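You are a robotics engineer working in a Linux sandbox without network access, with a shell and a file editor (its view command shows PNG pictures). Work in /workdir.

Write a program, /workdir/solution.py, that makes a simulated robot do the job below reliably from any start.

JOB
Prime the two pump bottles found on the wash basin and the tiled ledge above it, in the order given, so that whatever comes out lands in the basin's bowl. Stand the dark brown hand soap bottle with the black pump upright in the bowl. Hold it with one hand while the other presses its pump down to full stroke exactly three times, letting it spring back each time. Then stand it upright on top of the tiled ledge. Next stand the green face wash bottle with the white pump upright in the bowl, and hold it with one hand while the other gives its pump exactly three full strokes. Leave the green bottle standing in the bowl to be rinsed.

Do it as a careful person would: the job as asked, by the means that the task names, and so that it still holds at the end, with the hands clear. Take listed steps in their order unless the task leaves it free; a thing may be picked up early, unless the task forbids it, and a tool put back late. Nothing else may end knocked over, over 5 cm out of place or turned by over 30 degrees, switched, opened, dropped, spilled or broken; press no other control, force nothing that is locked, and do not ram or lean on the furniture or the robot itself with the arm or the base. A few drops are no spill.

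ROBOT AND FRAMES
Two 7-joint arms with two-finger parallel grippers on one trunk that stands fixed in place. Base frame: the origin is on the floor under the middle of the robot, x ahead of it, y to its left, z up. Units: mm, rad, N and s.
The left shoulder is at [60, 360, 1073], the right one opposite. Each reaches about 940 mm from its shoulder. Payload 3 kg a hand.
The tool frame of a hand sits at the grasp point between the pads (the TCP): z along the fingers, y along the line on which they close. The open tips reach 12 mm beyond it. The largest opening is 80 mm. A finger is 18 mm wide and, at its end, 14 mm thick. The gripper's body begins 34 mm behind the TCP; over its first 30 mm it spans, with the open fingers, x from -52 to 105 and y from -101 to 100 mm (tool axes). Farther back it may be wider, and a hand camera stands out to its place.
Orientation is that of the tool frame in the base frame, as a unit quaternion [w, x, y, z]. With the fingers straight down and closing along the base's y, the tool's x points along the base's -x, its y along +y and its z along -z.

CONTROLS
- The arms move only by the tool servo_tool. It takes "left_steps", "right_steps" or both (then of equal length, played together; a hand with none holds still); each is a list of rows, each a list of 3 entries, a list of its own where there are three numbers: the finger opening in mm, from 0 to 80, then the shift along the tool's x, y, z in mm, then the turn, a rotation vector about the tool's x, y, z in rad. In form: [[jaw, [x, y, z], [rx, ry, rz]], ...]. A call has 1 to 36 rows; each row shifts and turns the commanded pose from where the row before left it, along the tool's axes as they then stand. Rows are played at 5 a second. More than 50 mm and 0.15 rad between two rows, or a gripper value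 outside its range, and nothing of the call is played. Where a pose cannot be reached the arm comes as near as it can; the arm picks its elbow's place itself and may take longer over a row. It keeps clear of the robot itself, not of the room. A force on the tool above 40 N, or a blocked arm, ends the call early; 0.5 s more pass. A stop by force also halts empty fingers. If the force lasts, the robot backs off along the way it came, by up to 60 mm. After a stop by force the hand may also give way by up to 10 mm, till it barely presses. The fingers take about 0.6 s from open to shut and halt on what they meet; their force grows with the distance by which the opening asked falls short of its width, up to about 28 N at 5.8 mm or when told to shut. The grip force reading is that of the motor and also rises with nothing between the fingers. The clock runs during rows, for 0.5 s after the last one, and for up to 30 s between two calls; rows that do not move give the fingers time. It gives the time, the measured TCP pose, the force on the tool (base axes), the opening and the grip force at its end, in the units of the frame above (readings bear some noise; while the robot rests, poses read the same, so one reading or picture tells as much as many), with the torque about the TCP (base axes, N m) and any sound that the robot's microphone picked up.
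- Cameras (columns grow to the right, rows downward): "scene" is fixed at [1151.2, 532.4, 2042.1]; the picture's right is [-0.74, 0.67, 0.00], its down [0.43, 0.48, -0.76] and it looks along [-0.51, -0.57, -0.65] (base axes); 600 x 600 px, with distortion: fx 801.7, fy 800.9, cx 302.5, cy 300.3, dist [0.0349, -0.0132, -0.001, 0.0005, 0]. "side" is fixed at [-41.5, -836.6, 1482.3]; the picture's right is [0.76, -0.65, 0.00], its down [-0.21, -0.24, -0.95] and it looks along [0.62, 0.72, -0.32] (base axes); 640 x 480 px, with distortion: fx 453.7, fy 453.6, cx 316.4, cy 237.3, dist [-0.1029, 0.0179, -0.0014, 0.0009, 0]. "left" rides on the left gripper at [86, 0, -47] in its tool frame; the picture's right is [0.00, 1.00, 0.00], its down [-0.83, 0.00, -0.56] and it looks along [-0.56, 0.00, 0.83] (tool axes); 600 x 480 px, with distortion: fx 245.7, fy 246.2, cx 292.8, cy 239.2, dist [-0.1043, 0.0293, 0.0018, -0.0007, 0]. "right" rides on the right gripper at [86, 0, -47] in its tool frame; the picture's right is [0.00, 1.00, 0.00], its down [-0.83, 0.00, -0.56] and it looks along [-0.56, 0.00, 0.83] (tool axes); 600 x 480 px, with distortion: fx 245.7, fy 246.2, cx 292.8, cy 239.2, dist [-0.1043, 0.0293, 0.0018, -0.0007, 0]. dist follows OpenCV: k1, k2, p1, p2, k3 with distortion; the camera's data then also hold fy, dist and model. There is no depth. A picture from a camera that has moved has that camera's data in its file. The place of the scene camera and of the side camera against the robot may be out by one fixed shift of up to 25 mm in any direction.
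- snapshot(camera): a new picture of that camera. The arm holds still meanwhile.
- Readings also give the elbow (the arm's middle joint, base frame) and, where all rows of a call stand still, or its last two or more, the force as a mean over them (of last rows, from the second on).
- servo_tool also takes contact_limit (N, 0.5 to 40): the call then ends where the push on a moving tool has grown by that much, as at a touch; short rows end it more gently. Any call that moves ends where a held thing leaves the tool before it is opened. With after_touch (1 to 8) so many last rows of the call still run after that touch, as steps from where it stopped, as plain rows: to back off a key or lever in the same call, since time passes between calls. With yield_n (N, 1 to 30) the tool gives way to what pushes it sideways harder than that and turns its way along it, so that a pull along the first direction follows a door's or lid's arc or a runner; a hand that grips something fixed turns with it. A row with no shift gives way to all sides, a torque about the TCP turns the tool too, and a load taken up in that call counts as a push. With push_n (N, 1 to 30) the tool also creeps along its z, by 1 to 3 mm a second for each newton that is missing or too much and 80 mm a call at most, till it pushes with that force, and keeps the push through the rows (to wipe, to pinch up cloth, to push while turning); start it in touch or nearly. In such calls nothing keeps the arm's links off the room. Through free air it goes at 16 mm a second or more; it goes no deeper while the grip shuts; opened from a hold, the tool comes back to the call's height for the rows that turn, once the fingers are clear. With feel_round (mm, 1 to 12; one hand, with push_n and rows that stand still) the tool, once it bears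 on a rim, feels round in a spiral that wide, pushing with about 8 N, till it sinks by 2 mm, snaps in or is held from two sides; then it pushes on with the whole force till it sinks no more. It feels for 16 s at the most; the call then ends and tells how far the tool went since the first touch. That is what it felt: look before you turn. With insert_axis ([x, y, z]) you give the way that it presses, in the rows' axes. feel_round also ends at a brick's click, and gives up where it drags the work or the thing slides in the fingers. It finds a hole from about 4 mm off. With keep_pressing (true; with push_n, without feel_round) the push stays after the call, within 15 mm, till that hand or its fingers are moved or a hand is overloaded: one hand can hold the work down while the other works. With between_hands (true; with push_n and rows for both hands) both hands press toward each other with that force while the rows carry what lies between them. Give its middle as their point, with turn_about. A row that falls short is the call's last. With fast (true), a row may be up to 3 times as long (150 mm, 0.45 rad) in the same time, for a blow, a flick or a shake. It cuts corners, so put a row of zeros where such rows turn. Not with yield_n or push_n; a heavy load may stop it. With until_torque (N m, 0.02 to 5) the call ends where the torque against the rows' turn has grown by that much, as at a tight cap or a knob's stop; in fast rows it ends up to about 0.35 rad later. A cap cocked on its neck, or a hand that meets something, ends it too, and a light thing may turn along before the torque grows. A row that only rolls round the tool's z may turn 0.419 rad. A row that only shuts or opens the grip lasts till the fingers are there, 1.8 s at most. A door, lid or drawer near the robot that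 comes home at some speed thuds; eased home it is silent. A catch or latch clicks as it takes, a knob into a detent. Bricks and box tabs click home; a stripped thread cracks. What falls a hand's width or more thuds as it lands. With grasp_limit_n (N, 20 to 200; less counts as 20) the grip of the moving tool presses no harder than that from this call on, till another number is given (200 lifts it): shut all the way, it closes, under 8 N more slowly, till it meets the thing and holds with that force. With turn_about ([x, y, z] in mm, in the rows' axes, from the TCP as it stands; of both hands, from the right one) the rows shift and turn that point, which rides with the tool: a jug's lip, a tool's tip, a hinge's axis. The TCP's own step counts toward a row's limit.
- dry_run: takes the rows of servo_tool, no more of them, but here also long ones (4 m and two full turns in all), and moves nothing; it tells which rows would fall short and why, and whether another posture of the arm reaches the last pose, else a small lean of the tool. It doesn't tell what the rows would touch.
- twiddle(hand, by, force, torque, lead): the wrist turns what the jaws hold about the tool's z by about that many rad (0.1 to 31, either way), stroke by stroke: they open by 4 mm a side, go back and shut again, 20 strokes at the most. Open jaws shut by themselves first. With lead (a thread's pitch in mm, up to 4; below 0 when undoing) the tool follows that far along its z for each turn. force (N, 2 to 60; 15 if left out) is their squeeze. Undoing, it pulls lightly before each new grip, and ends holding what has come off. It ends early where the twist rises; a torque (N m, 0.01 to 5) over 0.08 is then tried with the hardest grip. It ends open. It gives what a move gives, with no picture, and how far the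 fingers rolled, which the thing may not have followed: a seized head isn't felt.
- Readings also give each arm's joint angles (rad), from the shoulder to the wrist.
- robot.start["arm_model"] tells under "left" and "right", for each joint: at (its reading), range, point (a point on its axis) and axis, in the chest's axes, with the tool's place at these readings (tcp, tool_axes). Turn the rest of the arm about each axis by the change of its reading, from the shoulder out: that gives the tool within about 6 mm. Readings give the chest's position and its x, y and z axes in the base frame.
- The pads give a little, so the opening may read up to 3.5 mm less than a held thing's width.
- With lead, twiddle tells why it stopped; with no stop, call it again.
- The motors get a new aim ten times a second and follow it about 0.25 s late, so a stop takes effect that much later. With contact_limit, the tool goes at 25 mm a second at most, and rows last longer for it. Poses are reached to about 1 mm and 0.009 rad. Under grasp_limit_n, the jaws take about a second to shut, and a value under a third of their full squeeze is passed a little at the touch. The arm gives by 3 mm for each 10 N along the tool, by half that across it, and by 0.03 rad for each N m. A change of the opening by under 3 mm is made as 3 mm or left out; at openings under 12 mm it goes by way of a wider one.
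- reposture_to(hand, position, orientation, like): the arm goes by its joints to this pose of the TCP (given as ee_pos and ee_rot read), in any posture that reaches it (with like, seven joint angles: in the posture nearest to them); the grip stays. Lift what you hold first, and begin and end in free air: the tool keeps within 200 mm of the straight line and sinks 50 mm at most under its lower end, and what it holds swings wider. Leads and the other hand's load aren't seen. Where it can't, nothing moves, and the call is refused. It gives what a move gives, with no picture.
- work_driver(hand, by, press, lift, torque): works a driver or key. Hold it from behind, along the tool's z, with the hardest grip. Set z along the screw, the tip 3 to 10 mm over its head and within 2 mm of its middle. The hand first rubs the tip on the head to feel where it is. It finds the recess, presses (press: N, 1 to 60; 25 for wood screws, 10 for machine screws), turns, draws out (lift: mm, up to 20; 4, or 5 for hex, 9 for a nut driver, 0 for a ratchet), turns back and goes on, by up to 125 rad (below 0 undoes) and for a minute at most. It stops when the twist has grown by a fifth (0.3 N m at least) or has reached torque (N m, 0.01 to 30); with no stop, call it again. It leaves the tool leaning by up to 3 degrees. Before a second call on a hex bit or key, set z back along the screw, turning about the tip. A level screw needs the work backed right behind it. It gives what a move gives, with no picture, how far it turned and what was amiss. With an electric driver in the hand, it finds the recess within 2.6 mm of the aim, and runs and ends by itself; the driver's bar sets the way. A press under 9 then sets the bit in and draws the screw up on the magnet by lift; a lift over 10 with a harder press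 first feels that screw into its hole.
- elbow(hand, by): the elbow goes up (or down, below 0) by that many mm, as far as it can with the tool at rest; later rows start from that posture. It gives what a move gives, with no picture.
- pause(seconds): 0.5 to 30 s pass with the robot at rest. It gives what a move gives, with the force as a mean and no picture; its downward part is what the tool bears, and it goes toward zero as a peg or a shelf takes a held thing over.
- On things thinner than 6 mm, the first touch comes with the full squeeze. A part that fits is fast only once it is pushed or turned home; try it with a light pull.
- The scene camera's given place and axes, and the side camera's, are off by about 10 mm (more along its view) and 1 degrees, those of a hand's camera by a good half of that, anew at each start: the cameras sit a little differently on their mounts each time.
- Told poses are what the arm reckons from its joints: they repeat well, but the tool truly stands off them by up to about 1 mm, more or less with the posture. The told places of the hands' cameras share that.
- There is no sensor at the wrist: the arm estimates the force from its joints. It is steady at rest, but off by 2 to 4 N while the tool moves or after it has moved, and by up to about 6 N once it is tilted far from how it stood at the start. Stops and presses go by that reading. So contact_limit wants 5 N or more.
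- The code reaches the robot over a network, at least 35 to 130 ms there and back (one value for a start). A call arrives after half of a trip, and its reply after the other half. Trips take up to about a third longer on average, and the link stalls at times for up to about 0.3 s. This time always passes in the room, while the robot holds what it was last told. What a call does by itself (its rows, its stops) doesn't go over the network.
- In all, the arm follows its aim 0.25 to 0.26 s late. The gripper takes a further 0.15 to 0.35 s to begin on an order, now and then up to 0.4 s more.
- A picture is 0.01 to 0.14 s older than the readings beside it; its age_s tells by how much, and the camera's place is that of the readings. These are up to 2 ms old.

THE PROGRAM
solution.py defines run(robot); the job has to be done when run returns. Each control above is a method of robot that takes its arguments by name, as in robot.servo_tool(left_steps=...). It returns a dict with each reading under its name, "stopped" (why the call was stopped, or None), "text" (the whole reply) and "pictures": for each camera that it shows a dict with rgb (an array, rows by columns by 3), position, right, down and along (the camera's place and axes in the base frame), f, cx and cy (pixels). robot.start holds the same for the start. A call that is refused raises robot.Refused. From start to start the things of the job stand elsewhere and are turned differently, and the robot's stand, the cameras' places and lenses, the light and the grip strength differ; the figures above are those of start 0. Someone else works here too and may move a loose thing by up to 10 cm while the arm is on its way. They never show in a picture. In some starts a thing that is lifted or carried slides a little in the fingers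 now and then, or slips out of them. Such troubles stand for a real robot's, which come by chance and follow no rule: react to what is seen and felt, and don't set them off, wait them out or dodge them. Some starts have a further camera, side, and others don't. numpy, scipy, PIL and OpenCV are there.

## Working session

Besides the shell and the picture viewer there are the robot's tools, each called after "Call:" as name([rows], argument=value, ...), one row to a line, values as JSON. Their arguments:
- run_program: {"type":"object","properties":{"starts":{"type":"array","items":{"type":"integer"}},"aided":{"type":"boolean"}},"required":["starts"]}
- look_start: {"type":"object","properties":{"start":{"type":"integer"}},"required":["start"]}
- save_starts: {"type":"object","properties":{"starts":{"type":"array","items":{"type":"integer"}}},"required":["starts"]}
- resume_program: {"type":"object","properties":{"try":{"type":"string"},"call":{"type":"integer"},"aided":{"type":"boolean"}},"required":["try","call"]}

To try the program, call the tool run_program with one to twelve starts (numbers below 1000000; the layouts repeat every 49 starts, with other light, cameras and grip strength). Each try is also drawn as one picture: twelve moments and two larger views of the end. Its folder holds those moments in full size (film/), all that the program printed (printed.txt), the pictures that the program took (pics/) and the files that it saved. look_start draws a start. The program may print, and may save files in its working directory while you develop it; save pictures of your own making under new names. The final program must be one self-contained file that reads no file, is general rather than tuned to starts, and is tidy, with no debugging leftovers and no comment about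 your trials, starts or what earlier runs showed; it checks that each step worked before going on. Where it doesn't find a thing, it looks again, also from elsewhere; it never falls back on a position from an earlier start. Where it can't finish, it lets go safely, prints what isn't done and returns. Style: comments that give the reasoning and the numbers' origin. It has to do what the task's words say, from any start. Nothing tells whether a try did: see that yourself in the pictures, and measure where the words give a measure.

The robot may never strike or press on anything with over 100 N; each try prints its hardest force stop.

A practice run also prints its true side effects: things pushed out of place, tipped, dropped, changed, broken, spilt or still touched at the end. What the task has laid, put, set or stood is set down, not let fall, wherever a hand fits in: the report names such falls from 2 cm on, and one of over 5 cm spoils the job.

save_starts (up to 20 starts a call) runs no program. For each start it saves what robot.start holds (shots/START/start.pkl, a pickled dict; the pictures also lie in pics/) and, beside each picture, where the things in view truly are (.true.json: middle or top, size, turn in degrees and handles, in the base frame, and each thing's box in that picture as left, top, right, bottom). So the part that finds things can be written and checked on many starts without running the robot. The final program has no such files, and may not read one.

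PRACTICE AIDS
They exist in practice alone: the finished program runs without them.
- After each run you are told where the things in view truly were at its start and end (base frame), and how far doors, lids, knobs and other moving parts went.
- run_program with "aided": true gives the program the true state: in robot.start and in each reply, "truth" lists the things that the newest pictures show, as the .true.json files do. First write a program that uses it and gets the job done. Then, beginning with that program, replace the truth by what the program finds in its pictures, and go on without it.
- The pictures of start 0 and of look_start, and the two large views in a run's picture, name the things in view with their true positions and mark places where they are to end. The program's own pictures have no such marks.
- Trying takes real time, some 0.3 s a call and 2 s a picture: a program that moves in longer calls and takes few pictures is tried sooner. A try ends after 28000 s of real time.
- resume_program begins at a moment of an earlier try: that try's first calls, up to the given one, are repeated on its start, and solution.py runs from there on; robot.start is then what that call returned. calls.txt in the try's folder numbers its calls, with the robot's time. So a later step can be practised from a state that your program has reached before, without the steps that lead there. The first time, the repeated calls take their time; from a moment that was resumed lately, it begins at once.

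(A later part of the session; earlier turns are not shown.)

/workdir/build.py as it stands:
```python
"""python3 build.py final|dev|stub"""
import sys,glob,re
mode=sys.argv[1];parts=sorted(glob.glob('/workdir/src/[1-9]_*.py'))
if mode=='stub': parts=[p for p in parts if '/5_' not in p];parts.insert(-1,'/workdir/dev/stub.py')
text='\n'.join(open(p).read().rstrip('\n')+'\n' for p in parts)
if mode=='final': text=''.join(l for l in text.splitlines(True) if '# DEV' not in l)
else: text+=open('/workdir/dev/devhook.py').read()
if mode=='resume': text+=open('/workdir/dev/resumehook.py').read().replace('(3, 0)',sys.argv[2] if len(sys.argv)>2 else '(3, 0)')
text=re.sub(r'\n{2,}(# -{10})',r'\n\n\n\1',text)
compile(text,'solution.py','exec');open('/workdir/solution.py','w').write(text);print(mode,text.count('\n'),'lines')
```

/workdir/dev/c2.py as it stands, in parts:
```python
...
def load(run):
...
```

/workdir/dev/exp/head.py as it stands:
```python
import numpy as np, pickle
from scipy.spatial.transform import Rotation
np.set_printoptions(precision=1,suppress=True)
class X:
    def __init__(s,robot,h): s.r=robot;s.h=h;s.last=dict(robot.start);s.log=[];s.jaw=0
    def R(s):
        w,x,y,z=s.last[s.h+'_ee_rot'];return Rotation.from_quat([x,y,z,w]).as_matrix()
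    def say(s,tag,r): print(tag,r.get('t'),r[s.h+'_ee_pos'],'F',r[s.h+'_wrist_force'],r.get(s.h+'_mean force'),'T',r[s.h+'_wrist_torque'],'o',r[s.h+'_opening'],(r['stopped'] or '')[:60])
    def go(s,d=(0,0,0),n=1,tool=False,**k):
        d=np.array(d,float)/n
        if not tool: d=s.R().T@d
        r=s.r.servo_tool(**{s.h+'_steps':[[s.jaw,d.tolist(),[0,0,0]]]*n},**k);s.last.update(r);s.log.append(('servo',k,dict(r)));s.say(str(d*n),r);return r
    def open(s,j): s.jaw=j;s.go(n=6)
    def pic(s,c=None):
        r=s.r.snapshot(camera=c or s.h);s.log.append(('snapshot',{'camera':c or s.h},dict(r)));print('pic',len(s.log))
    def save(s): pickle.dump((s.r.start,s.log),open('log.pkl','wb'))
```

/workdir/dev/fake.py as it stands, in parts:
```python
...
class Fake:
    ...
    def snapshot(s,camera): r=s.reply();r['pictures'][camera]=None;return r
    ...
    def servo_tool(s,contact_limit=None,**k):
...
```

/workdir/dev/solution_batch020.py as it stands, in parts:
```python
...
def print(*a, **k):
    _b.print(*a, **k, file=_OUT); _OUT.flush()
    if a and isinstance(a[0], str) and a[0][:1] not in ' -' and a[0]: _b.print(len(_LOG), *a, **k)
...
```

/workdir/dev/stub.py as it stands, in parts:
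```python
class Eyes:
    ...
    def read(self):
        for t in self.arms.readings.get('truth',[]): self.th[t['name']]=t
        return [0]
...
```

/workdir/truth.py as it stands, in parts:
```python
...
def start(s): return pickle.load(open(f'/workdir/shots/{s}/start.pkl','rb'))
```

```bash
cd /workdir && cat > dev/exp/cases.py <<'EOF'
import pickle,numpy as np
CASES=[('013_start132',19),('014_start200',132),('016_start209',103),('019_start215',23),('019_start216',23),('019_start223',137),('019_start225',102),('020_start229',163),('024_start241',101),('024_start241',159),('024_start243',126),('024_start248',None)]
for run,g in CASES:
    st,log=pickle.load(open('/workdir/runs/%s/log.pkl'%run,'rb'))
    if g is None: g=[i for i,(n,k,r) in enumerate(log,1) if n=='servo_tool' and list(k.values())[0][0][0]==0][0]
    i=[i for i,(n,k,r) in enumerate(log,1) if i>g and 'contact_limit' in k][0]
    h='left' if 'left_steps' in log[g-1][1] else 'right'
    print(run,'resume at',i-1,h,'grip z',log[g-1][2][h+'_ee_pos'][2],'z before',log[i-2][2][h+'_ee_pos'][2],'touch',log[i-1][2][h+'_ee_pos'][2],'o',log[i-2][2][h+'_opening'])
EOF
python3 dev/exp/cases.py; grep -n "" runs/025_start292/calls.txt | sed -n 120,140p | tr '\n' ';'
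cat dev/exp/head.py > dev/exp/rel1.py; cat >> dev/exp/rel1.py <<'EOF'
def run(robot):
    h = [h for h in ('left', 'right') if 15 < robot.start[h + '_opening'] < 35][0]
    x = X(robot, h); R = x.R(); fwd = R[:, 2] * (1, 1, 0); fwd /= np.linalg.norm(fwd); side = np.cross((0, 0, 1), fwd)
    F = np.c_[fwd, side, (0, 0, 1)]; p0 = np.array(robot.start[h + '_ee_pos']); z0 = p0[2] - 40
    def say(tag, r):
        th = {t['name']: t for t in r.get('truth', [])}; p = np.array(x.last[h + '_ee_pos'])
        out = []
        for n in ('hand soap', 'face wash'):
            b, q = th.get(n + ' bottle'), th.get(n + ' pump')
            if b and np.linalg.norm(b['centre'] - p0) < 220:
                out += [n[:4], (b['centre'] - p0) @ F, q and (q['centre'] - p0) @ F, 'tilt', b.get('tilt'), 'yaw', round(b['yaw'] - np.degrees(np.arctan2(fwd[1], fwd[0])) - (152 if n[0] == 'h' else 90)) % 360, q and q.get('now')]
        print(tag[:9], 'tcp', (p - p0) @ F, 'o', x.last[h + '_opening'], 'Fz', x.last[h + '_wrist_force'][2], *out, 'STOP' if r.get('stopped') else '')
    x.say = say
    def pic():
        r = robot.snapshot(camera=h); x.log.append(('snapshot', {'camera': h}, dict(r), dict(x.last))); say('pic', r)
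    print('finger tilt %.0f' % np.degrees(np.arcsin(-R[2, 2])), 'top' if R[2, 0] > 0 else 'und')
    pic()
    x.go((0, 0, -55), 22, contact_limit=8); pic()
    x.open(38)
    x.go((0, 0, z0 - x.last[h + '_ee_pos'][2]), 6, contact_limit=12)
    x.go(-25 * fwd, 5, contact_limit=12)
    x.go(-25 * fwd, 5, contact_limit=12); pic()
    x.save()
EOF
cp dev/exp/rel1.py solution.py
```

```text
013_start132 resume at 25 left grip z 1012.5 z before 921.5 touch 919.9 o 23.7
014_start200 resume at 136 left grip z 899.8 z before 1368.1 touch 1348.0 o 26.9
016_start209 resume at 106 left grip z 900.5 z before 940.1 touch 926.9 o 23.8
019_start215 resume at 26 right grip z 1014.2 z before 1054.6 touch 1046.5 o 23.9
019_start216 resume at 26 left grip z 1012.9 z before 1052.5 touch 1043.8 o 23.8
019_start223 resume at 141 left grip z 1323.5 z before 933.0 touch 913.1 o 27.4
019_start225 resume at 105 right grip z 899.8 z before 940.2 touch 919.4 o 23.5
020_start229 resume at 167 left grip z 1322.6 z before 932.7 touch 913.0 o 26.0
024_start241 resume at 105 right grip z 900.5 z before 1367.9 touch 1348.6 o 26.1
024_start241 resume at 162 left grip z 1323.1 z before 1362.5 touch 1353.8 o 23.4
024_start243 resume at 129 right grip z 1320.0 z before 1359.5 touch 1343.4 o 23.5
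024_start248 resume at 29 right grip z 1013.7 z before 1054.4 touch 1037.4 o 23.2
120:120 264.2 s servo_tool;121:121 264.2 s snapshot;122:122 265.8 s servo_tool;123:123 268.1 s servo_tool;124:124 269.9 s servo_tool;125:125 270.6 s servo_tool;126:126 271.5 s servo_tool;127:127 274.3 s servo_tool;128:128 276.7 s servo_tool;129:129 278.4 s servo_tool;130:130 280.6 s servo_tool;131:131 283.3 s servo_tool;132:132 286.0 s servo_tool;133:133 288.3 s servo_tool;134:134 290.9 s servo_tool;135:135 290.9 s snapshot;136:136 291.0 s snapshot;137:137 291.1 s snapshot;138:138 291.1 s snapshot;139:139 311.5 s servo_tool;140:140 314.0 s servo_tool;
```

Call:
resume_program(try="025_start258", call=107, aided=true)

```text
start 258: the program ran to its end; ended at 232 s after 8 calls; force stops 0; side effects: hand soap is still touched; hand soap pump is still touched; picture: runs/027_start258/film.png
truly, at the start (base frame, mm): hand soap bottle middle [647.0, -15.0, 949.0], turned -13.0 degrees; wash basin bowl top [410.0, 155.0, 766.0], turned 180.0 degrees; hand soap pump middle [641.0, -17.0, 1041.0], slid to -0.0 (shut 0.0, open 11.0); tiled ledge top [800.0, -200.0, 1195.0], turned 180.0 degrees; face wash bottle middle [766.0, -69.0, 1261.0], turned -72.0 degrees; face wash pump middle [761.0, -71.0, 1349.0], slid to -0.0 (shut 0.0, open 11.0)
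truly, at the end (base frame, mm): hand soap bottle middle [746.0, 344.0, 1268.0], turned -30.0 degrees; wash basin bowl top [410.0, 155.0, 766.0], turned 180.0 degrees; hand soap pump middle [745.0, 358.0, 1358.0], slid to -0.0 (shut 0.0, open 11.0); tiled ledge top [800.0, -200.0, 1195.0], turned 180.0 degrees; face wash bottle middle [766.0, -69.0, 1261.0], turned -72.0 degrees; face wash pump middle [761.0, -71.0, 1349.0], slid to -0.0 (shut 0.0, open 11.0); empty plaster box middle [771.0, 508.0, 1222.0], turned -110.0 degrees; basin tap lever middle [630.0, 167.0, 1009.0], turned to -0.0 degrees (shut 0.0, open 24.0); basin tap collar middle [648.0, 167.0, 989.0], turned to 0.0 degrees (shut -45.0, open 45.0)
truly, parts that move: hand soap pump slides from 0 (shut) to 11 (open) mm: -0 at the start, -0 to 11 on the way, -0 at the end; face wash pump slides from 0 (shut) to 11 (open) mm: -0 at the start, -0 to -0 on the way, -0 at the end; dental wall cabinet right door turns from 0 (shut) to 100 (open) degrees: 0 at the start, 0 to 0 on the way, 0 at the end; basin tap lever turns from 0 (shut) to 24 (open) degrees: -0 at the start, -0 to -0 on the way, -0 at the end; basin tap collar turns from -45 (shut) to 45 (open) degrees: 0 at the start, 0 to 0 on the way, 0 at the end; full flush key slides from 0 (shut) to 5 (open) mm: -0 at the start, -0 to -0 on the way, -0 at the end
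finger tilt 20 top
pic tcp [0. 0. 0.] o 23.2 Fz 0.9 hand [-12.   -0.2 -79.9] [11.2  6.1  9.1] tilt 16 yaw 111 -0.0 
[-51.6  - tcp [  1.1   0.6 -21.6] o 23.2 Fz 1.2 hand [ -11.1    0.1 -100.9] [ 12.1   6.4 -11.9] tilt 16 yaw 111 -0.0 STOP
pic tcp [  1.1   0.6 -21.6] o 23.2 Fz 1.2 hand [ -11.1    0.1 -100.9] [ 12.1   6.4 -11.9] tilt 16 yaw 111 -0.0 
[0. 0. 0. tcp [  1.    0.5 -21.6] o 38.2 Fz 1.4 hand [ -11.6    7.4 -100.9] [ 11.6  13.7 -11.9] tilt 16 yaw 110 -0.0 
[-17.3  - tcp [  1.    1.  -21.8] o 38.2 Fz 2.0 hand [ -11.6    7.4 -100.9] [ 11.6  13.7 -11.9] tilt 16 yaw 110 -0.0 STOP
[ -8.5  - tcp [-23.9   0.7 -20.5] o 38.1 Fz 5.2 hand [ -27.8    7.9 -100.9] [-14.   14.  -10.9] tilt 10 yaw 109 -0.0 
[ -8.3    tcp [-49.    0.6 -20.5] o 38.2 Fz 4.6 hand [ -52.1    7.6 -100.9] [-39.3  13.3 -10.9] tilt 9 yaw 108 -0.0 
pic tcp [-49.    0.6 -20.5] o 38.2 Fz 4.6 hand [ -52.1    7.6 -100.9] [-39.3  13.3 -10.9] tilt 9 yaw 108 -0.0
```

```bash
cd /workdir
python3 - <<'EOF'
t=open('/workdir/dev/exp/rel1.py').read()
a=t.index("    pic()\n    x.go((0, 0, -55)")
t=t[:a]+'''    def level(to):
        R = x.R(); a = np.arcsin(-R[2, 2]) - np.radians(to); v = R.T @ (-side) * a; n = int(abs(a) / 0.05) + 1
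        r = robot.servo_tool(**{h + '_steps': [[x.jaw, [0, 0, 0], (v / n).tolist()]] * n}); x.last.update(r); say('level', r)
    pic()
    level(LEVEL)
    x.go((0, 0, -55), 22, contact_limit=8); pic()
    x.open(38)
    x.go((0, 0, z0 - x.last[h + '_ee_pos'][2]), 6, contact_limit=12)
    x.open(58)
    x.go((0, 0, -85), 8, tool=True); pic()
    x.save()
LEVEL = 3
'''
open('/workdir/dev/exp/rel2.py','w').write(t)
EOF
cp dev/exp/rel2.py solution.py
```

```text
(no output)
```

Call:
resume_program(try="025_start258", call=107, aided=true)

```text
start 258: the program ran to its end; ended at 235 s after 9 calls; force stops 0; side effects: none; picture: runs/028_start258/film.png
truly, at the start (base frame, mm): hand soap bottle middle [647.0, -15.0, 949.0], turned -13.0 degrees; wash basin bowl top [410.0, 155.0, 766.0], turned 180.0 degrees; hand soap pump middle [641.0, -17.0, 1041.0], slid to -0.0 (shut 0.0, open 11.0); tiled ledge top [800.0, -200.0, 1195.0], turned 180.0 degrees; face wash bottle middle [766.0, -69.0, 1261.0], turned -72.0 degrees; face wash pump middle [761.0, -71.0, 1349.0], slid to -0.0 (shut 0.0, open 11.0)
truly, at the end (base frame, mm): hand soap bottle middle [762.0, 401.0, 1264.0], turned -29.0 degrees; wash basin bowl top [410.0, 155.0, 766.0], turned 180.0 degrees; hand soap pump middle [756.0, 401.0, 1356.0], slid to -0.0 (shut 0.0, open 11.0); tiled ledge top [800.0, -200.0, 1195.0], turned 180.0 degrees; face wash bottle middle [766.0, -69.0, 1261.0], turned -72.0 degrees; face wash pump middle [761.0, -71.0, 1349.0], slid to -0.0 (shut 0.0, open 11.0); empty plaster box middle [771.0, 508.0, 1222.0], turned -110.0 degrees; basin tap lever middle [630.0, 167.0, 1009.0], turned to -0.0 degrees (shut 0.0, open 24.0); basin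 tap collar middle [648.0, 167.0, 989.0], turned to 0.0 degrees (shut -45.0, open 45.0); nose spray cap middle [846.0, -114.0, 1277.0], turned -125.0 degrees
truly, parts that move: hand soap pump slides from 0 (shut) to 11 (open) mm: -0 at the start, -0 to -0 on the way, -0 at the end; face wash pump slides from 0 (shut) to 11 (open) mm: -0 at the start, -0 to -0 on the way, -0 at the end; basin tap lever turns from 0 (shut) to 24 (open) degrees: -0 at the start, -0 to -0 on the way, -0 at the end; basin tap collar turns from -45 (shut) to 45 (open) degrees: 0 at the start, 0 to 0 on the way, 0 at the end
finger tilt 20 top
pic tcp [0. 0. 0.] o 23.2 Fz 0.9 hand [-12.   -0.2 -79.9] [11.2  6.1  9.1] tilt 16 yaw 111 -0.0 
level tcp [ 0.2  0.2 -0.5] o 23.2 Fz -1.3 hand [ 12.3   0.1 -79.9] [ 8.   6.  12.1] tilt 2 yaw 111 -0.0 
[-54.9  - tcp [ -0.6   0.7 -24.7] o 23.2 Fz 1.5 hand [  11.4   -0.2 -103.9] [  6.8   6.6 -11.9] tilt 2 yaw 111 -0.0 STOP
pic tcp [ -0.6   0.7 -24.7] o 23.2 Fz 1.5 hand [  11.4   -0.2 -103.9] [  6.8   6.6 -11.9] tilt 2 yaw 111 -0.0 
[0. 0. 0. tcp [ -0.5   0.5 -24.9] o 38.1 Fz 0.5 hand [   8.6    7.3 -103.9] [  6.6  12.9 -12.9] tilt 0 yaw 111 -0.0 
[-15.1  - tcp [ -0.4   1.2 -25.4] o 38.2 Fz 2.7 hand [   8.6    7.3 -104.9] [  6.6  12.9 -12.9] tilt 0 yaw 111 -0.0 STOP
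[0. 0. 0. tcp [ -0.3  -0.1 -26.3] o 58.0 Fz 1.1 hand [   6.7    9.8 -104.9] [  5.6  15.7 -12.9] tilt 0 yaw 106 -0.0 
[  0.   0 tcp [-84.8   0.3 -21.4] o 58.2 Fz 2.8 hand [   6.9   12.  -104.9] [  4.9  17.6 -12.9] tilt 0 yaw 109 -0.0 
pic tcp [-84.8   0.3 -21.4] o 58.2 Fz 2.8 hand [   6.9   12.  -104.9] [  4.9  17.6 -12.9] tilt 0 yaw 109 -0.0
```

Call:
resume_program(try="024_start248", call=29, aided=true)

```text
start 248: the program ran to its end; ended at 89 s after 9 calls; force stops 0; side effects: none; picture: runs/029_start248/film.png
truly, at the start (base frame, mm): hand soap bottle middle [704.0, -28.0, 949.0], turned 19.0 degrees; wash basin bowl top [460.0, 105.0, 766.0], turned 180.0 degrees; hand soap pump middle [700.0, -33.0, 1041.0], slid to -0.0 (shut 0.0, open 11.0); tiled ledge top [850.0, -250.0, 1195.0], turned 180.0 degrees; face wash bottle middle [822.0, 277.0, 1261.0], turned -4.0 degrees; face wash pump middle [822.0, 271.0, 1349.0], slid to -0.0 (shut 0.0, open 11.0)
truly, at the end (base frame, mm): hand soap bottle middle [718.0, -43.0, 949.0], turned 47.0 degrees; wash basin bowl top [460.0, 105.0, 766.0], turned 180.0 degrees; hand soap pump middle [716.0, -49.0, 1041.0], slid to -0.0 (shut 0.0, open 11.0); tiled ledge top [850.0, -250.0, 1195.0], turned 180.0 degrees; face wash bottle middle [822.0, 277.0, 1261.0], turned -4.0 degrees; face wash pump middle [822.0, 271.0, 1349.0], slid to -0.0 (shut 0.0, open 11.0); basin tap lever middle [680.0, 118.0, 1009.0], turned to -0.0 degrees (shut 0.0, open 24.0); basin tap collar middle [698.0, 117.0, 989.0], turned to 2.7 degrees (shut -45.0, open 45.0); basin plug middle [700.0, 350.0, 893.0], turned 180.0 degrees; nose spray bottle middle [896.0, -164.0, 1229.0], turned -125.0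 degrees; nose spray cap middle [896.0, -164.0, 1277.0], turned -125.0 degrees; cotton pad box middle [908.0, -273.0, 1229.0], turned 178.0 degrees
truly, parts that move: hand soap pump slides from 0 (shut) to 11 (open) mm: -0 at the start, -0 to -0 on the way, -0 at the end; face wash pump slides from 0 (shut) to 11 (open) mm: -0 at the start, -0 to -0 on the way, -0 at the end; dental wall cabinet right door turns from 0 (shut) to 100 (open) degrees: 0 at the start, 0 to 0 on the way, 0 at the end; full flush key slides from 0 (shut) to 5 (open) mm: -0 at the start, -0 to -0 on the way, -0 at the end; short flush key slides from 0 (shut) to 5 (open) mm: -0 at the start, -0 to -0 on the way, -0 at the end; basin tap lever turns from 0 (shut) to 24 (open) degrees: -0 at the start, -0 to -0 on the way, -0 at the end; basin tap collar turns from -45 (shut) to 45 (open) degrees: 0 at the start, 0 to 2.7 on the way, 2.7 at the end
finger tilt 30 top
pic tcp [0. 0. 0.] o 23.2 Fz -1.7 hand [ 12.6  -3.7 -87.6] [14.3 -6.1  4.4] tilt 3 yaw 288 -0.0 
level tcp [-0.2 -0.1 -0.2] o 23.2 Fz -2.8 hand [ 19.8  -3.6 -80.6] [11.5 -5.6 10.4] tilt 7 yaw 288 -0.0 
[-54.9    tcp [ -0.7   0.9 -16.8] o 23.2 Fz 1.2 hand [ 17.1  -3.1 -97.6] [11.  -4.8 -6.6] tilt 6 yaw 287 -0.0 STOP
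pic tcp [ -0.7   0.9 -16.8] o 23.2 Fz 1.2 hand [ 17.1  -3.1 -97.6] [11.  -4.8 -6.6] tilt 6 yaw 287 -0.0 
[0. 0. 0. tcp [  0.5   0.6 -16. ] o 38.4 Fz 4.3 hand [  21.8   -4.7 -105.6] [ 23.5 -10.8 -13.6] tilt 0 yaw 289 -0.0 
[-23.9    tcp [  0.3   0.3 -21.6] o 38.4 Fz 1.0 hand [  21.8   -4.7 -105.6] [ 23.5 -10.8 -13.6] tilt 0 yaw 289 -0.0 STOP
[0. 0. 0. tcp [  0.1   0.7 -21.5] o 58.3 Fz 1.0 hand [  21.8   -4.7 -105.6] [ 23.5 -10.8 -13.6] tilt 0 yaw 289 -0.0 
[  0.   0 tcp [-84.2   0.8 -13.7] o 58.3 Fz 1.2 hand [  21.8   -4.7 -105.6] [ 23.5 -10.8 -13.6] tilt 0 yaw 289 -0.0 
pic tcp [-84.2   0.8 -13.7] o 58.3 Fz 1.2 hand [  21.8   -4.7 -105.6] [ 23.5 -10.8 -13.6] tilt 0 yaw 289 -0.0
```

```bash
cd /workdir && python3 build.py final && cmp solution.py dev/final_v6.py && echo same; wc -l src/*; cat src/6_job.py
```

```text
final 1617 lines
same
  239 src/1_base.py
  170 src/2_world.py
  389 src/3_plan.py
   69 src/4_arms.py
  158 src/5_a_room.py
  266 src/5_b_bottles.py
  340 src/6_job.py
 1631 total

# ------------------------------------------------------------------ the job

class Job:
    """Works in rounds: park the arms, see where the bottles stand, make the next move or the strokes."""

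    STROKES = 3
    ROUNDS = 20         # five do the job; the rest are for setbacks
    FULL_PUSH = 30.0    # N; a pump takes 25 N at most, and the arm stops itself at 40 N
    GIVE = 0.3          # mm by which the arm gives for each N along the tool

    def __init__(self, robot):
        self.arms = Arms(robot)
        self.eyes = Eyes(self.arms)
        self.bottles = the_bottles()
        self.plan, self.rng = None, np.random.default_rng(0)
        self.way_out = {hand: [] for hand in HANDS}     # poses that lead back to free air
        self.strokes = {bottle: 0 for bottle in self.bottles}
        self.unseen = list(self.bottles)

    def others(self, bottle):
        return [other for other in self.bottles if other is not bottle]

    # Going there and back.

    def travel(self, hand, way, obstacles, then=()):
        """Go through free air, checking after every two legs that the rest, and what follows then, still fits."""
        for i in range(0, len(way), 2):
            self.arms.glide(hand, way[i:i + 2], step=TRAVEL_STEP)
            rest = way[i + 2:] + list(then)
            if rest and not self.plan.arm_fits(hand, rest, obstacles):
                raise Setback(f"the {hand} arm strays from the posture that was foreseen")

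    def go_to_stage(self, hand, visit, bottles, then=()):
        self.arms.jaw[hand] = float(visit.jaw)
        self.travel(hand, list(visit.way[:-2]), self.plan.around(hand, bottles), [*visit.way[-2:], *then])
        print('  stage', hand, 'off %.2f' % np.abs(self.arms.joints(hand) - visit.track[sum(Planner.TRAVEL)]).max(), 'merit %.0f' % visit.merit)  # DEV

    def park(self, hand):
        way, self.way_out[hand] = self.way_out[hand], []
        if way:
            self.arms.glide(hand, way)
        self.arms.jaw[hand] = 80.0
        obstacles = self.plan.around(hand, self.bottles)
        for _ in range(4):
            if np.abs(self.arms.joints(hand) - PARKED).max() < 0.35:
                return
            way = self.plan.homeward(hand, obstacles)
            if way is None: print('  no way home', hand, self.arms.joints(hand))  # DEV
            if way is not None:
                self.travel(hand, way, obstacles)
        if norm(self.arms.tool(hand)[:3, 3] - tool_pose(hand, PARKED)[:3, 3]) > 50:
            raise Setback(f"the {hand} arm finds no way back")

    def park_both(self):
        """An arm that can't get out yet may be able to once the other has."""
        try:
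            self.park("left")
        finally:
            self.park("right")

    # Looking.

    def learn_room(self, views):
        """Fit the room to the views and, if that works, look for the bottles in them afresh."""
        if not self.eyes.find_room(views):
            return False
        self.plan = Planner(self.eyes.room, self.arms.joints, self.rng)
        for bottle in self.bottles:
            bottle.pose, bottle.seen_by = None, []
            self.eyes.find(bottle, views[:len(self.eyes.first_views)])
        return True

    def look_around(self):
        """The first pictures are good enough to park by; those from the parking places make the fit exact."""
        views = self.eyes.first_views
        if self.learn_room(views):
            self.park_both()
        else:
            # The arms start in free air, and the parking places lie over the robot itself.
            for hand in HANDS:
                self.arms.glide(hand, [shifted(self.arms.tool(hand), 80 * UP), tool_pose(hand, PARKED)])
        if not self.learn_room(views + self.eyes.views()) and self.plan is None:
            raise GiveUp("the wash basin wasn't found")

    def survey(self):
        """Find the bottles with the arms parked, and any that is missing from other places as well."""
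        views = self.eyes.views()
        self.unseen = [bottle for bottle in self.bottles if not self.eyes.find(bottle, views)]
        for hand in 2 * HANDS:
            lookout = self.unseen and self.plan.lookout(hand)
            if lookout:
                self.go_to_stage(hand, lookout, [])
                near = self.eyes.views(hand)
                self.unseen = [bottle for bottle in self.unseen
                               if not (self.eyes.find(bottle, near + views) or self.eyes.find(bottle, near))]
                self.park(hand)

    # Taking hold and carrying.

    def take_hold(self, hand, visit, bottle, width, then=()):
        """Bring the open hand round the bottle, looking on the way, and shut it.  Returns the aim's correction."""
        arms, eyes, planned, target = self.arms, self.eyes, bottle.pose, visit.way[-1]
        gone = Setback(f"the {bottle.name} bottle isn't as it seemed from afar")
        self.go_to_stage(hand, visit, self.others(bottle), then)
        if eyes.follow(bottle, eyes.views(hand, *sorted(set(bottle.seen_by) - set(HANDS)))) is False:
            raise gone
        self.way_out[hand] = [visit.way[-3]]
        # At the second stop the fingertips are level with the near side of the collar.
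        for short in (STAND_OFF, 28):
            arms.glide(hand, [backed(target, short)])
            seen = eyes.follow(bottle, eyes.views(hand))
            self.way_out[hand] = [backed(target, STAND_OFF), visit.way[-3]]
            shift = apply(bottle.pose, bottle.middle) - apply(planned, bottle.middle)
            target = shifted(visit.way[-1], shift)
            # More than the far view's errors means that the bottle was moved, and the plan no longer holds.
            if not (seen and norm(shift) < 12 and norm(turn_between(planned, bottle.pose)) < rad(17)
                    and self.plan.grip_fits(hand, target, visit.jaw, self.bottles)):
                raise gone
        arms.glide(hand, [target], step=8)
        arms.set_jaw(hand, 0)
        print('  grip', hand, visit.jaw, arms.opening(hand), arms.readings[hand + '_grasp_force'], arms.readings[hand + '_wrist_force'], shift)  # DEV
        # The pads give by up to 3.5 mm.
        if not width - 4 < arms.opening(hand) < width + 4:
            arms.set_jaw(hand, visit.jaw)
            raise Setback(f"the fingers missed the {bottle.name} bottle")
        return shift

    def stands(self, hand):
        """Whether the held bottle bears on something: 2.5 mm of the arm's give are a push of some 13 N."""
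        before = self.arms.tool(hand)
        self.arms.try_glide(hand, [shifted(before, -2.5 * UP)] * 6)
        print('  stands? sank %.1f' % (before[2, 3] - self.arms.tool(hand)[2, 3]), self.arms.lift_force(hand))  # DEV
        return before[2, 3] - self.arms.tool(hand)[2, 3] < 1.2

    def set_down(self, hand, end, grip, jaw):
        """Lower the bottle till it stands and let go, leaving the open hand at the pose end.

        A bottle that has slid stands sooner.  The force is an estimate, off by up to 6 N, so a touch
        counts from 8 N, and an early one is tried with a push, unless the pads are on the pump's
        head, which that would work.
        """
        arms = self.arms
        arms.glide(hand, [shifted(end, LIFT * UP)], step=8)
        for _ in range(6):
            touched = arms.try_glide(hand, [shifted(end, -15 * UP)], step=2.5, contact_limit=8)
            early = arms.tool(hand)[2, 3] - end[2, 3] > 4
            print('  down', touched and touched[:20], '%.1f' % (arms.tool(hand)[2, 3] - end[2, 3]), arms.opening(hand))  # DEV
            if not (touched and arms.holds(hand)):
                break
            if not early or arms.opening(hand) < grip - 2 or self.stands(hand):
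                if early:
                    # The nozzle may have come to lie on a finger, which has to sink away before it moves far.
                    arms.set_jaw(hand, min(jaw, grip + 10))
                    arms.try_glide(hand, [end], step=4, contact_limit=12)
                    print('  sunk', '%.1f' % (arms.tool(hand)[2, 3] - end[2, 3]))  # DEV
                return arms.set_jaw(hand, jaw)
        raise Setback("the bottle wasn't felt to stand")

    def put_back(self, hand, way, start, grip, jaw):
        """After a mishap, stand the bottle where it came from or, failing that, on what is straight below."""
        arms = self.arms
        try:
            if arms.holds(hand):
                arms.glide(hand, way, step=12)
                return self.set_down(hand, start, grip, jaw)
        except Setback:
            if arms.holds(hand):
                arms.try_glide(hand, [shifted(arms.tool(hand), (BOWL_Z - LEDGE_Z - 100) * UP)], step=4, contact_limit=8)
                arms.set_jaw(hand, 80)
        # The bottle is loose somewhere under the fingers, so they leave it upward.
        above = shifted(arms.tool(hand), 20 * UP)
        self.way_out[hand] = [above, backed(above, STAND_OFF)]

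    def move(self, bottle, transfer):
        arms, hand, jaw = self.arms, transfer.hand, transfer.visit.jaw
        shift = self.take_hold(hand, transfer.visit, bottle, transfer.width, transfer.carry + transfer.away)
        start, grip, (lift, via, over, end) = arms.tool(hand), arms.opening(hand), transfer.carry
        way_back = [shifted(lift, shift)]
        try:
            arms.glide(hand, way_back, step=8)
            print('  lifted', arms.opening(hand))  # DEV
            # The pump's head is 3 mm slimmer than the collar, and a shoulder tapers.
            if abs(arms.opening(hand) - grip) > 2:
                raise Setback(f"the {bottle.name} bottle slid in the fingers")
            for T in (via, over):
                arms.glide(hand, [T], step=16)
                way_back.insert(0, T)
                print('  leg', arms.opening(hand), end='')  # DEV
            self.set_down(hand, end, grip, jaw)
        except Setback:
            bottle.seen_by = []     # it may end anywhere, so the next survey searches for it afresh
            self.put_back(hand, way_back, start, grip, jaw)
            raise
        place = end @ inv(transfer.tool)
        bottle.pose = pose(rot(2, heading(end @ inv(start) @ bottle.pose)), place[:3, 3])
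        self.way_out[hand] = transfer.away[1:]
        arms.glide(hand, transfer.away[:1], step=12)
        if not self.eyes.follow(bottle, self.eyes.views(hand)):
            raise Setback(f"the {bottle.name} bottle doesn't stand where it was put")

    def bring(self, bottle, places, merits):
        """Stand the bottle at one of the places or, failing that, where it is easier to take."""
        others = self.others(bottle)
        transfer = self.plan.transfer(bottle, places, merits, others)
        if transfer is None:
            print('  SPARE')  # DEV
            transfer = self.plan.transfer(bottle, *self.plan.spare_places(bottle, others), others)
        if transfer is None:
            raise Setback(f"no way was found to take the {bottle.name} bottle")
        print('-- move', bottle.name, transfer.hand, 'm%.0f' % transfer.merit, DESC(self.plan.room, transfer.visit.way[-1]), DESC(self.plan.room, transfer.carry[-1]), self.arms.readings['t'])  # DEV
        self.move(bottle, transfer)

    # Pumping.

    def stroke(self, hand, bottom):
        """Press the pump to its stop, which the tool should meet at the pose bottom, and let it spring back.

        The stop is reached when the tool sinks no more though it is told to, or pushes harder than
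        any pump resists.  The steps are small enough to stay under the arm's force limit; the jolt
        of meeting the stop may trip that limit all the same, which is a third sign of it.
        """
        arms, free, full = self.arms, self.arms.lift_force(hand), False
        try:
            # The pump's spring takes some 15 N, for which the arm gives by about 4 mm.
            overloaded = arms.try_glide(hand, [shifted(bottom, -4 * UP)], step=3)
            height = arms.tool(hand)[2, 3] - bottom[2, 3]
            while not (full or overloaded) and height > -5:
                step = np.clip(self.GIVE * (self.FULL_PUSH + 2 - (arms.lift_force(hand) - free)), 1, 2.5)
                overloaded = arms.try_glide(hand, [shifted(arms.tool(hand), -step * UP)], step=2)
                last, height = height, arms.tool(hand)[2, 3] - bottom[2, 3]
                push = arms.lift_force(hand) - free
                print('    push %.1f %.1f' % (push, height), overloaded or '', end='')  # DEV
                full = push > self.FULL_PUSH or (push > 15 and last - height < step / 6)
            print()  # DEV
        finally:
            arms.try_glide(hand, [shifted(bottom, (Bottle.STROKE + 8 + self.GIVE * self.FULL_PUSH) * UP)], step=4)
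            arms.call("pause", seconds=1)
        # From a stop by force the arm gives way by some 4 mm before its height is read.
        return bool(full or overloaded) and -5 < height < (9 if overloaded else 5)

    def prime(self, bottle, priming):
        arms, holder, presser = self.arms, priming.hand, OTHER[priming.hand]
        print('-- prime', holder, 'm%.0f' % priming.merit, DESC(self.plan.room, priming.hold.way[-1]), DESC(self.plan.room, priming.press.way[-1]), self.arms.readings['t'])  # DEV
        shift = self.take_hold(holder, priming.hold, bottle, 2 * bottle.collar[2])
        try:
            stage, above, bottom = priming.press.way[-3:]
            bottom = shifted(bottom, shift)
            self.go_to_stage(presser, priming.press, self.others(bottle))
            self.way_out[presser] = [above, stage]
            arms.glide(presser, [above])
            arms.glide(presser, [shifted(bottom, (Bottle.STROKE + 8) * UP)], step=8)
            while not self.primed(bottle):
                if not arms.holds(holder):
                    raise Setback(f"the {bottle.name} bottle is no longer held")
                if not self.stroke(presser, bottom):
                    raise Setback("the pump wasn't felt to reach its stop")
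                self.strokes[bottle] += 1
        finally:
            try:
                self.park(presser)
            finally:
                arms.set_jaw(holder, priming.hold.jaw)

    # The steps.

    def where(self, bottle):
        """Where the bottle stands, in the room frame; nan if it lies or has never been seen."""
        if bottle.pose is None or lies(bottle.pose):
            return np.full(3, np.nan)
        return apply(inv(self.plan.room), bottle.pose[:3, 3])

    def primed(self, bottle):
        return self.strokes[bottle] == self.STROKES

    def in_bowl(self, bottle):
        return abs(self.where(bottle)[2] - BOWL_Z) < 10

    def on_ledge(self, bottle):
        u, _, z = self.where(bottle)
        return abs(z - LEDGE_Z) < 10 and u > WALL_U + bottle.half_axes[0]

    def to_bowl(self, bottle):
        self.bring(bottle, *self.plan.bowl_places(bottle, self.others(bottle)))

    def to_ledge(self, bottle):
        self.bring(bottle, *self.plan.ledge_places(self.others(bottle)))

    def to_primed(self, bottle):
        """Prime the bottle if it stands with its nozzle over the bowl's floor, within both hands' reach."""
        u, v, _ = self.where(bottle)
        # The flat floor reaches to 100 and 150 mm, and the nozzle's tip is some 40 mm off the axis.
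        ready = self.in_bowl(bottle) and abs(u) < 65 and abs(v) < 115
        primings = self.plan.primings(bottle, bottle.pose, self.others(bottle)) if ready else []
        if primings:
            self.prime(bottle, primings[0])
        else:
            self.to_bowl(bottle)

    def undone(self):
        """What is still to do, in its order: the bottle, the move that gets on with it, and its name."""
        soap, wash = self.bottles
        steps = [(soap, self.primed, self.to_primed, "prime the hand soap in the bowl"),
                 (soap, self.on_ledge, self.to_ledge, "stand the hand soap on the ledge"),
                 (wash, self.primed, self.to_primed, "prime the face wash in the bowl"),
                 (wash, self.in_bowl, self.to_bowl, "leave the face wash standing in the bowl")]
        return [(bottle, move, name) for bottle, done, move, name in steps if not done(bottle)]

    def do(self):
        for _ in range(self.ROUNDS):
            try:
                if self.plan is None:
                    self.look_around()
                self.park_both()
                self.survey()
                if not self.undone():
                    return
                bottle, move, _ = self.undone()[0]
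                if bottle in self.unseen:
                    raise GiveUp(f"the {bottle.name} bottle isn't seen anywhere")
                move(bottle)
            except Setback as setback:
                print(f"Setback: {setback}")
        raise GiveUp("there were too many setbacks")


def run(robot):
    job = Job(robot)
    try:
        job.do()
    except GiveUp as reason:
        # Every move ends with open fingers, whatever befalls it, so only the arms are left to clear.
        print(f"Giving up: {reason}.")
        if job.plan is not None:
            with suppress(Setback):
                job.park_both()
    for _, _, name in job.undone():
        print(f"Not done: {name}.")
    for bottle in job.unseen:
        print(f"The {bottle.name} bottle wasn't seen at the end.")
```

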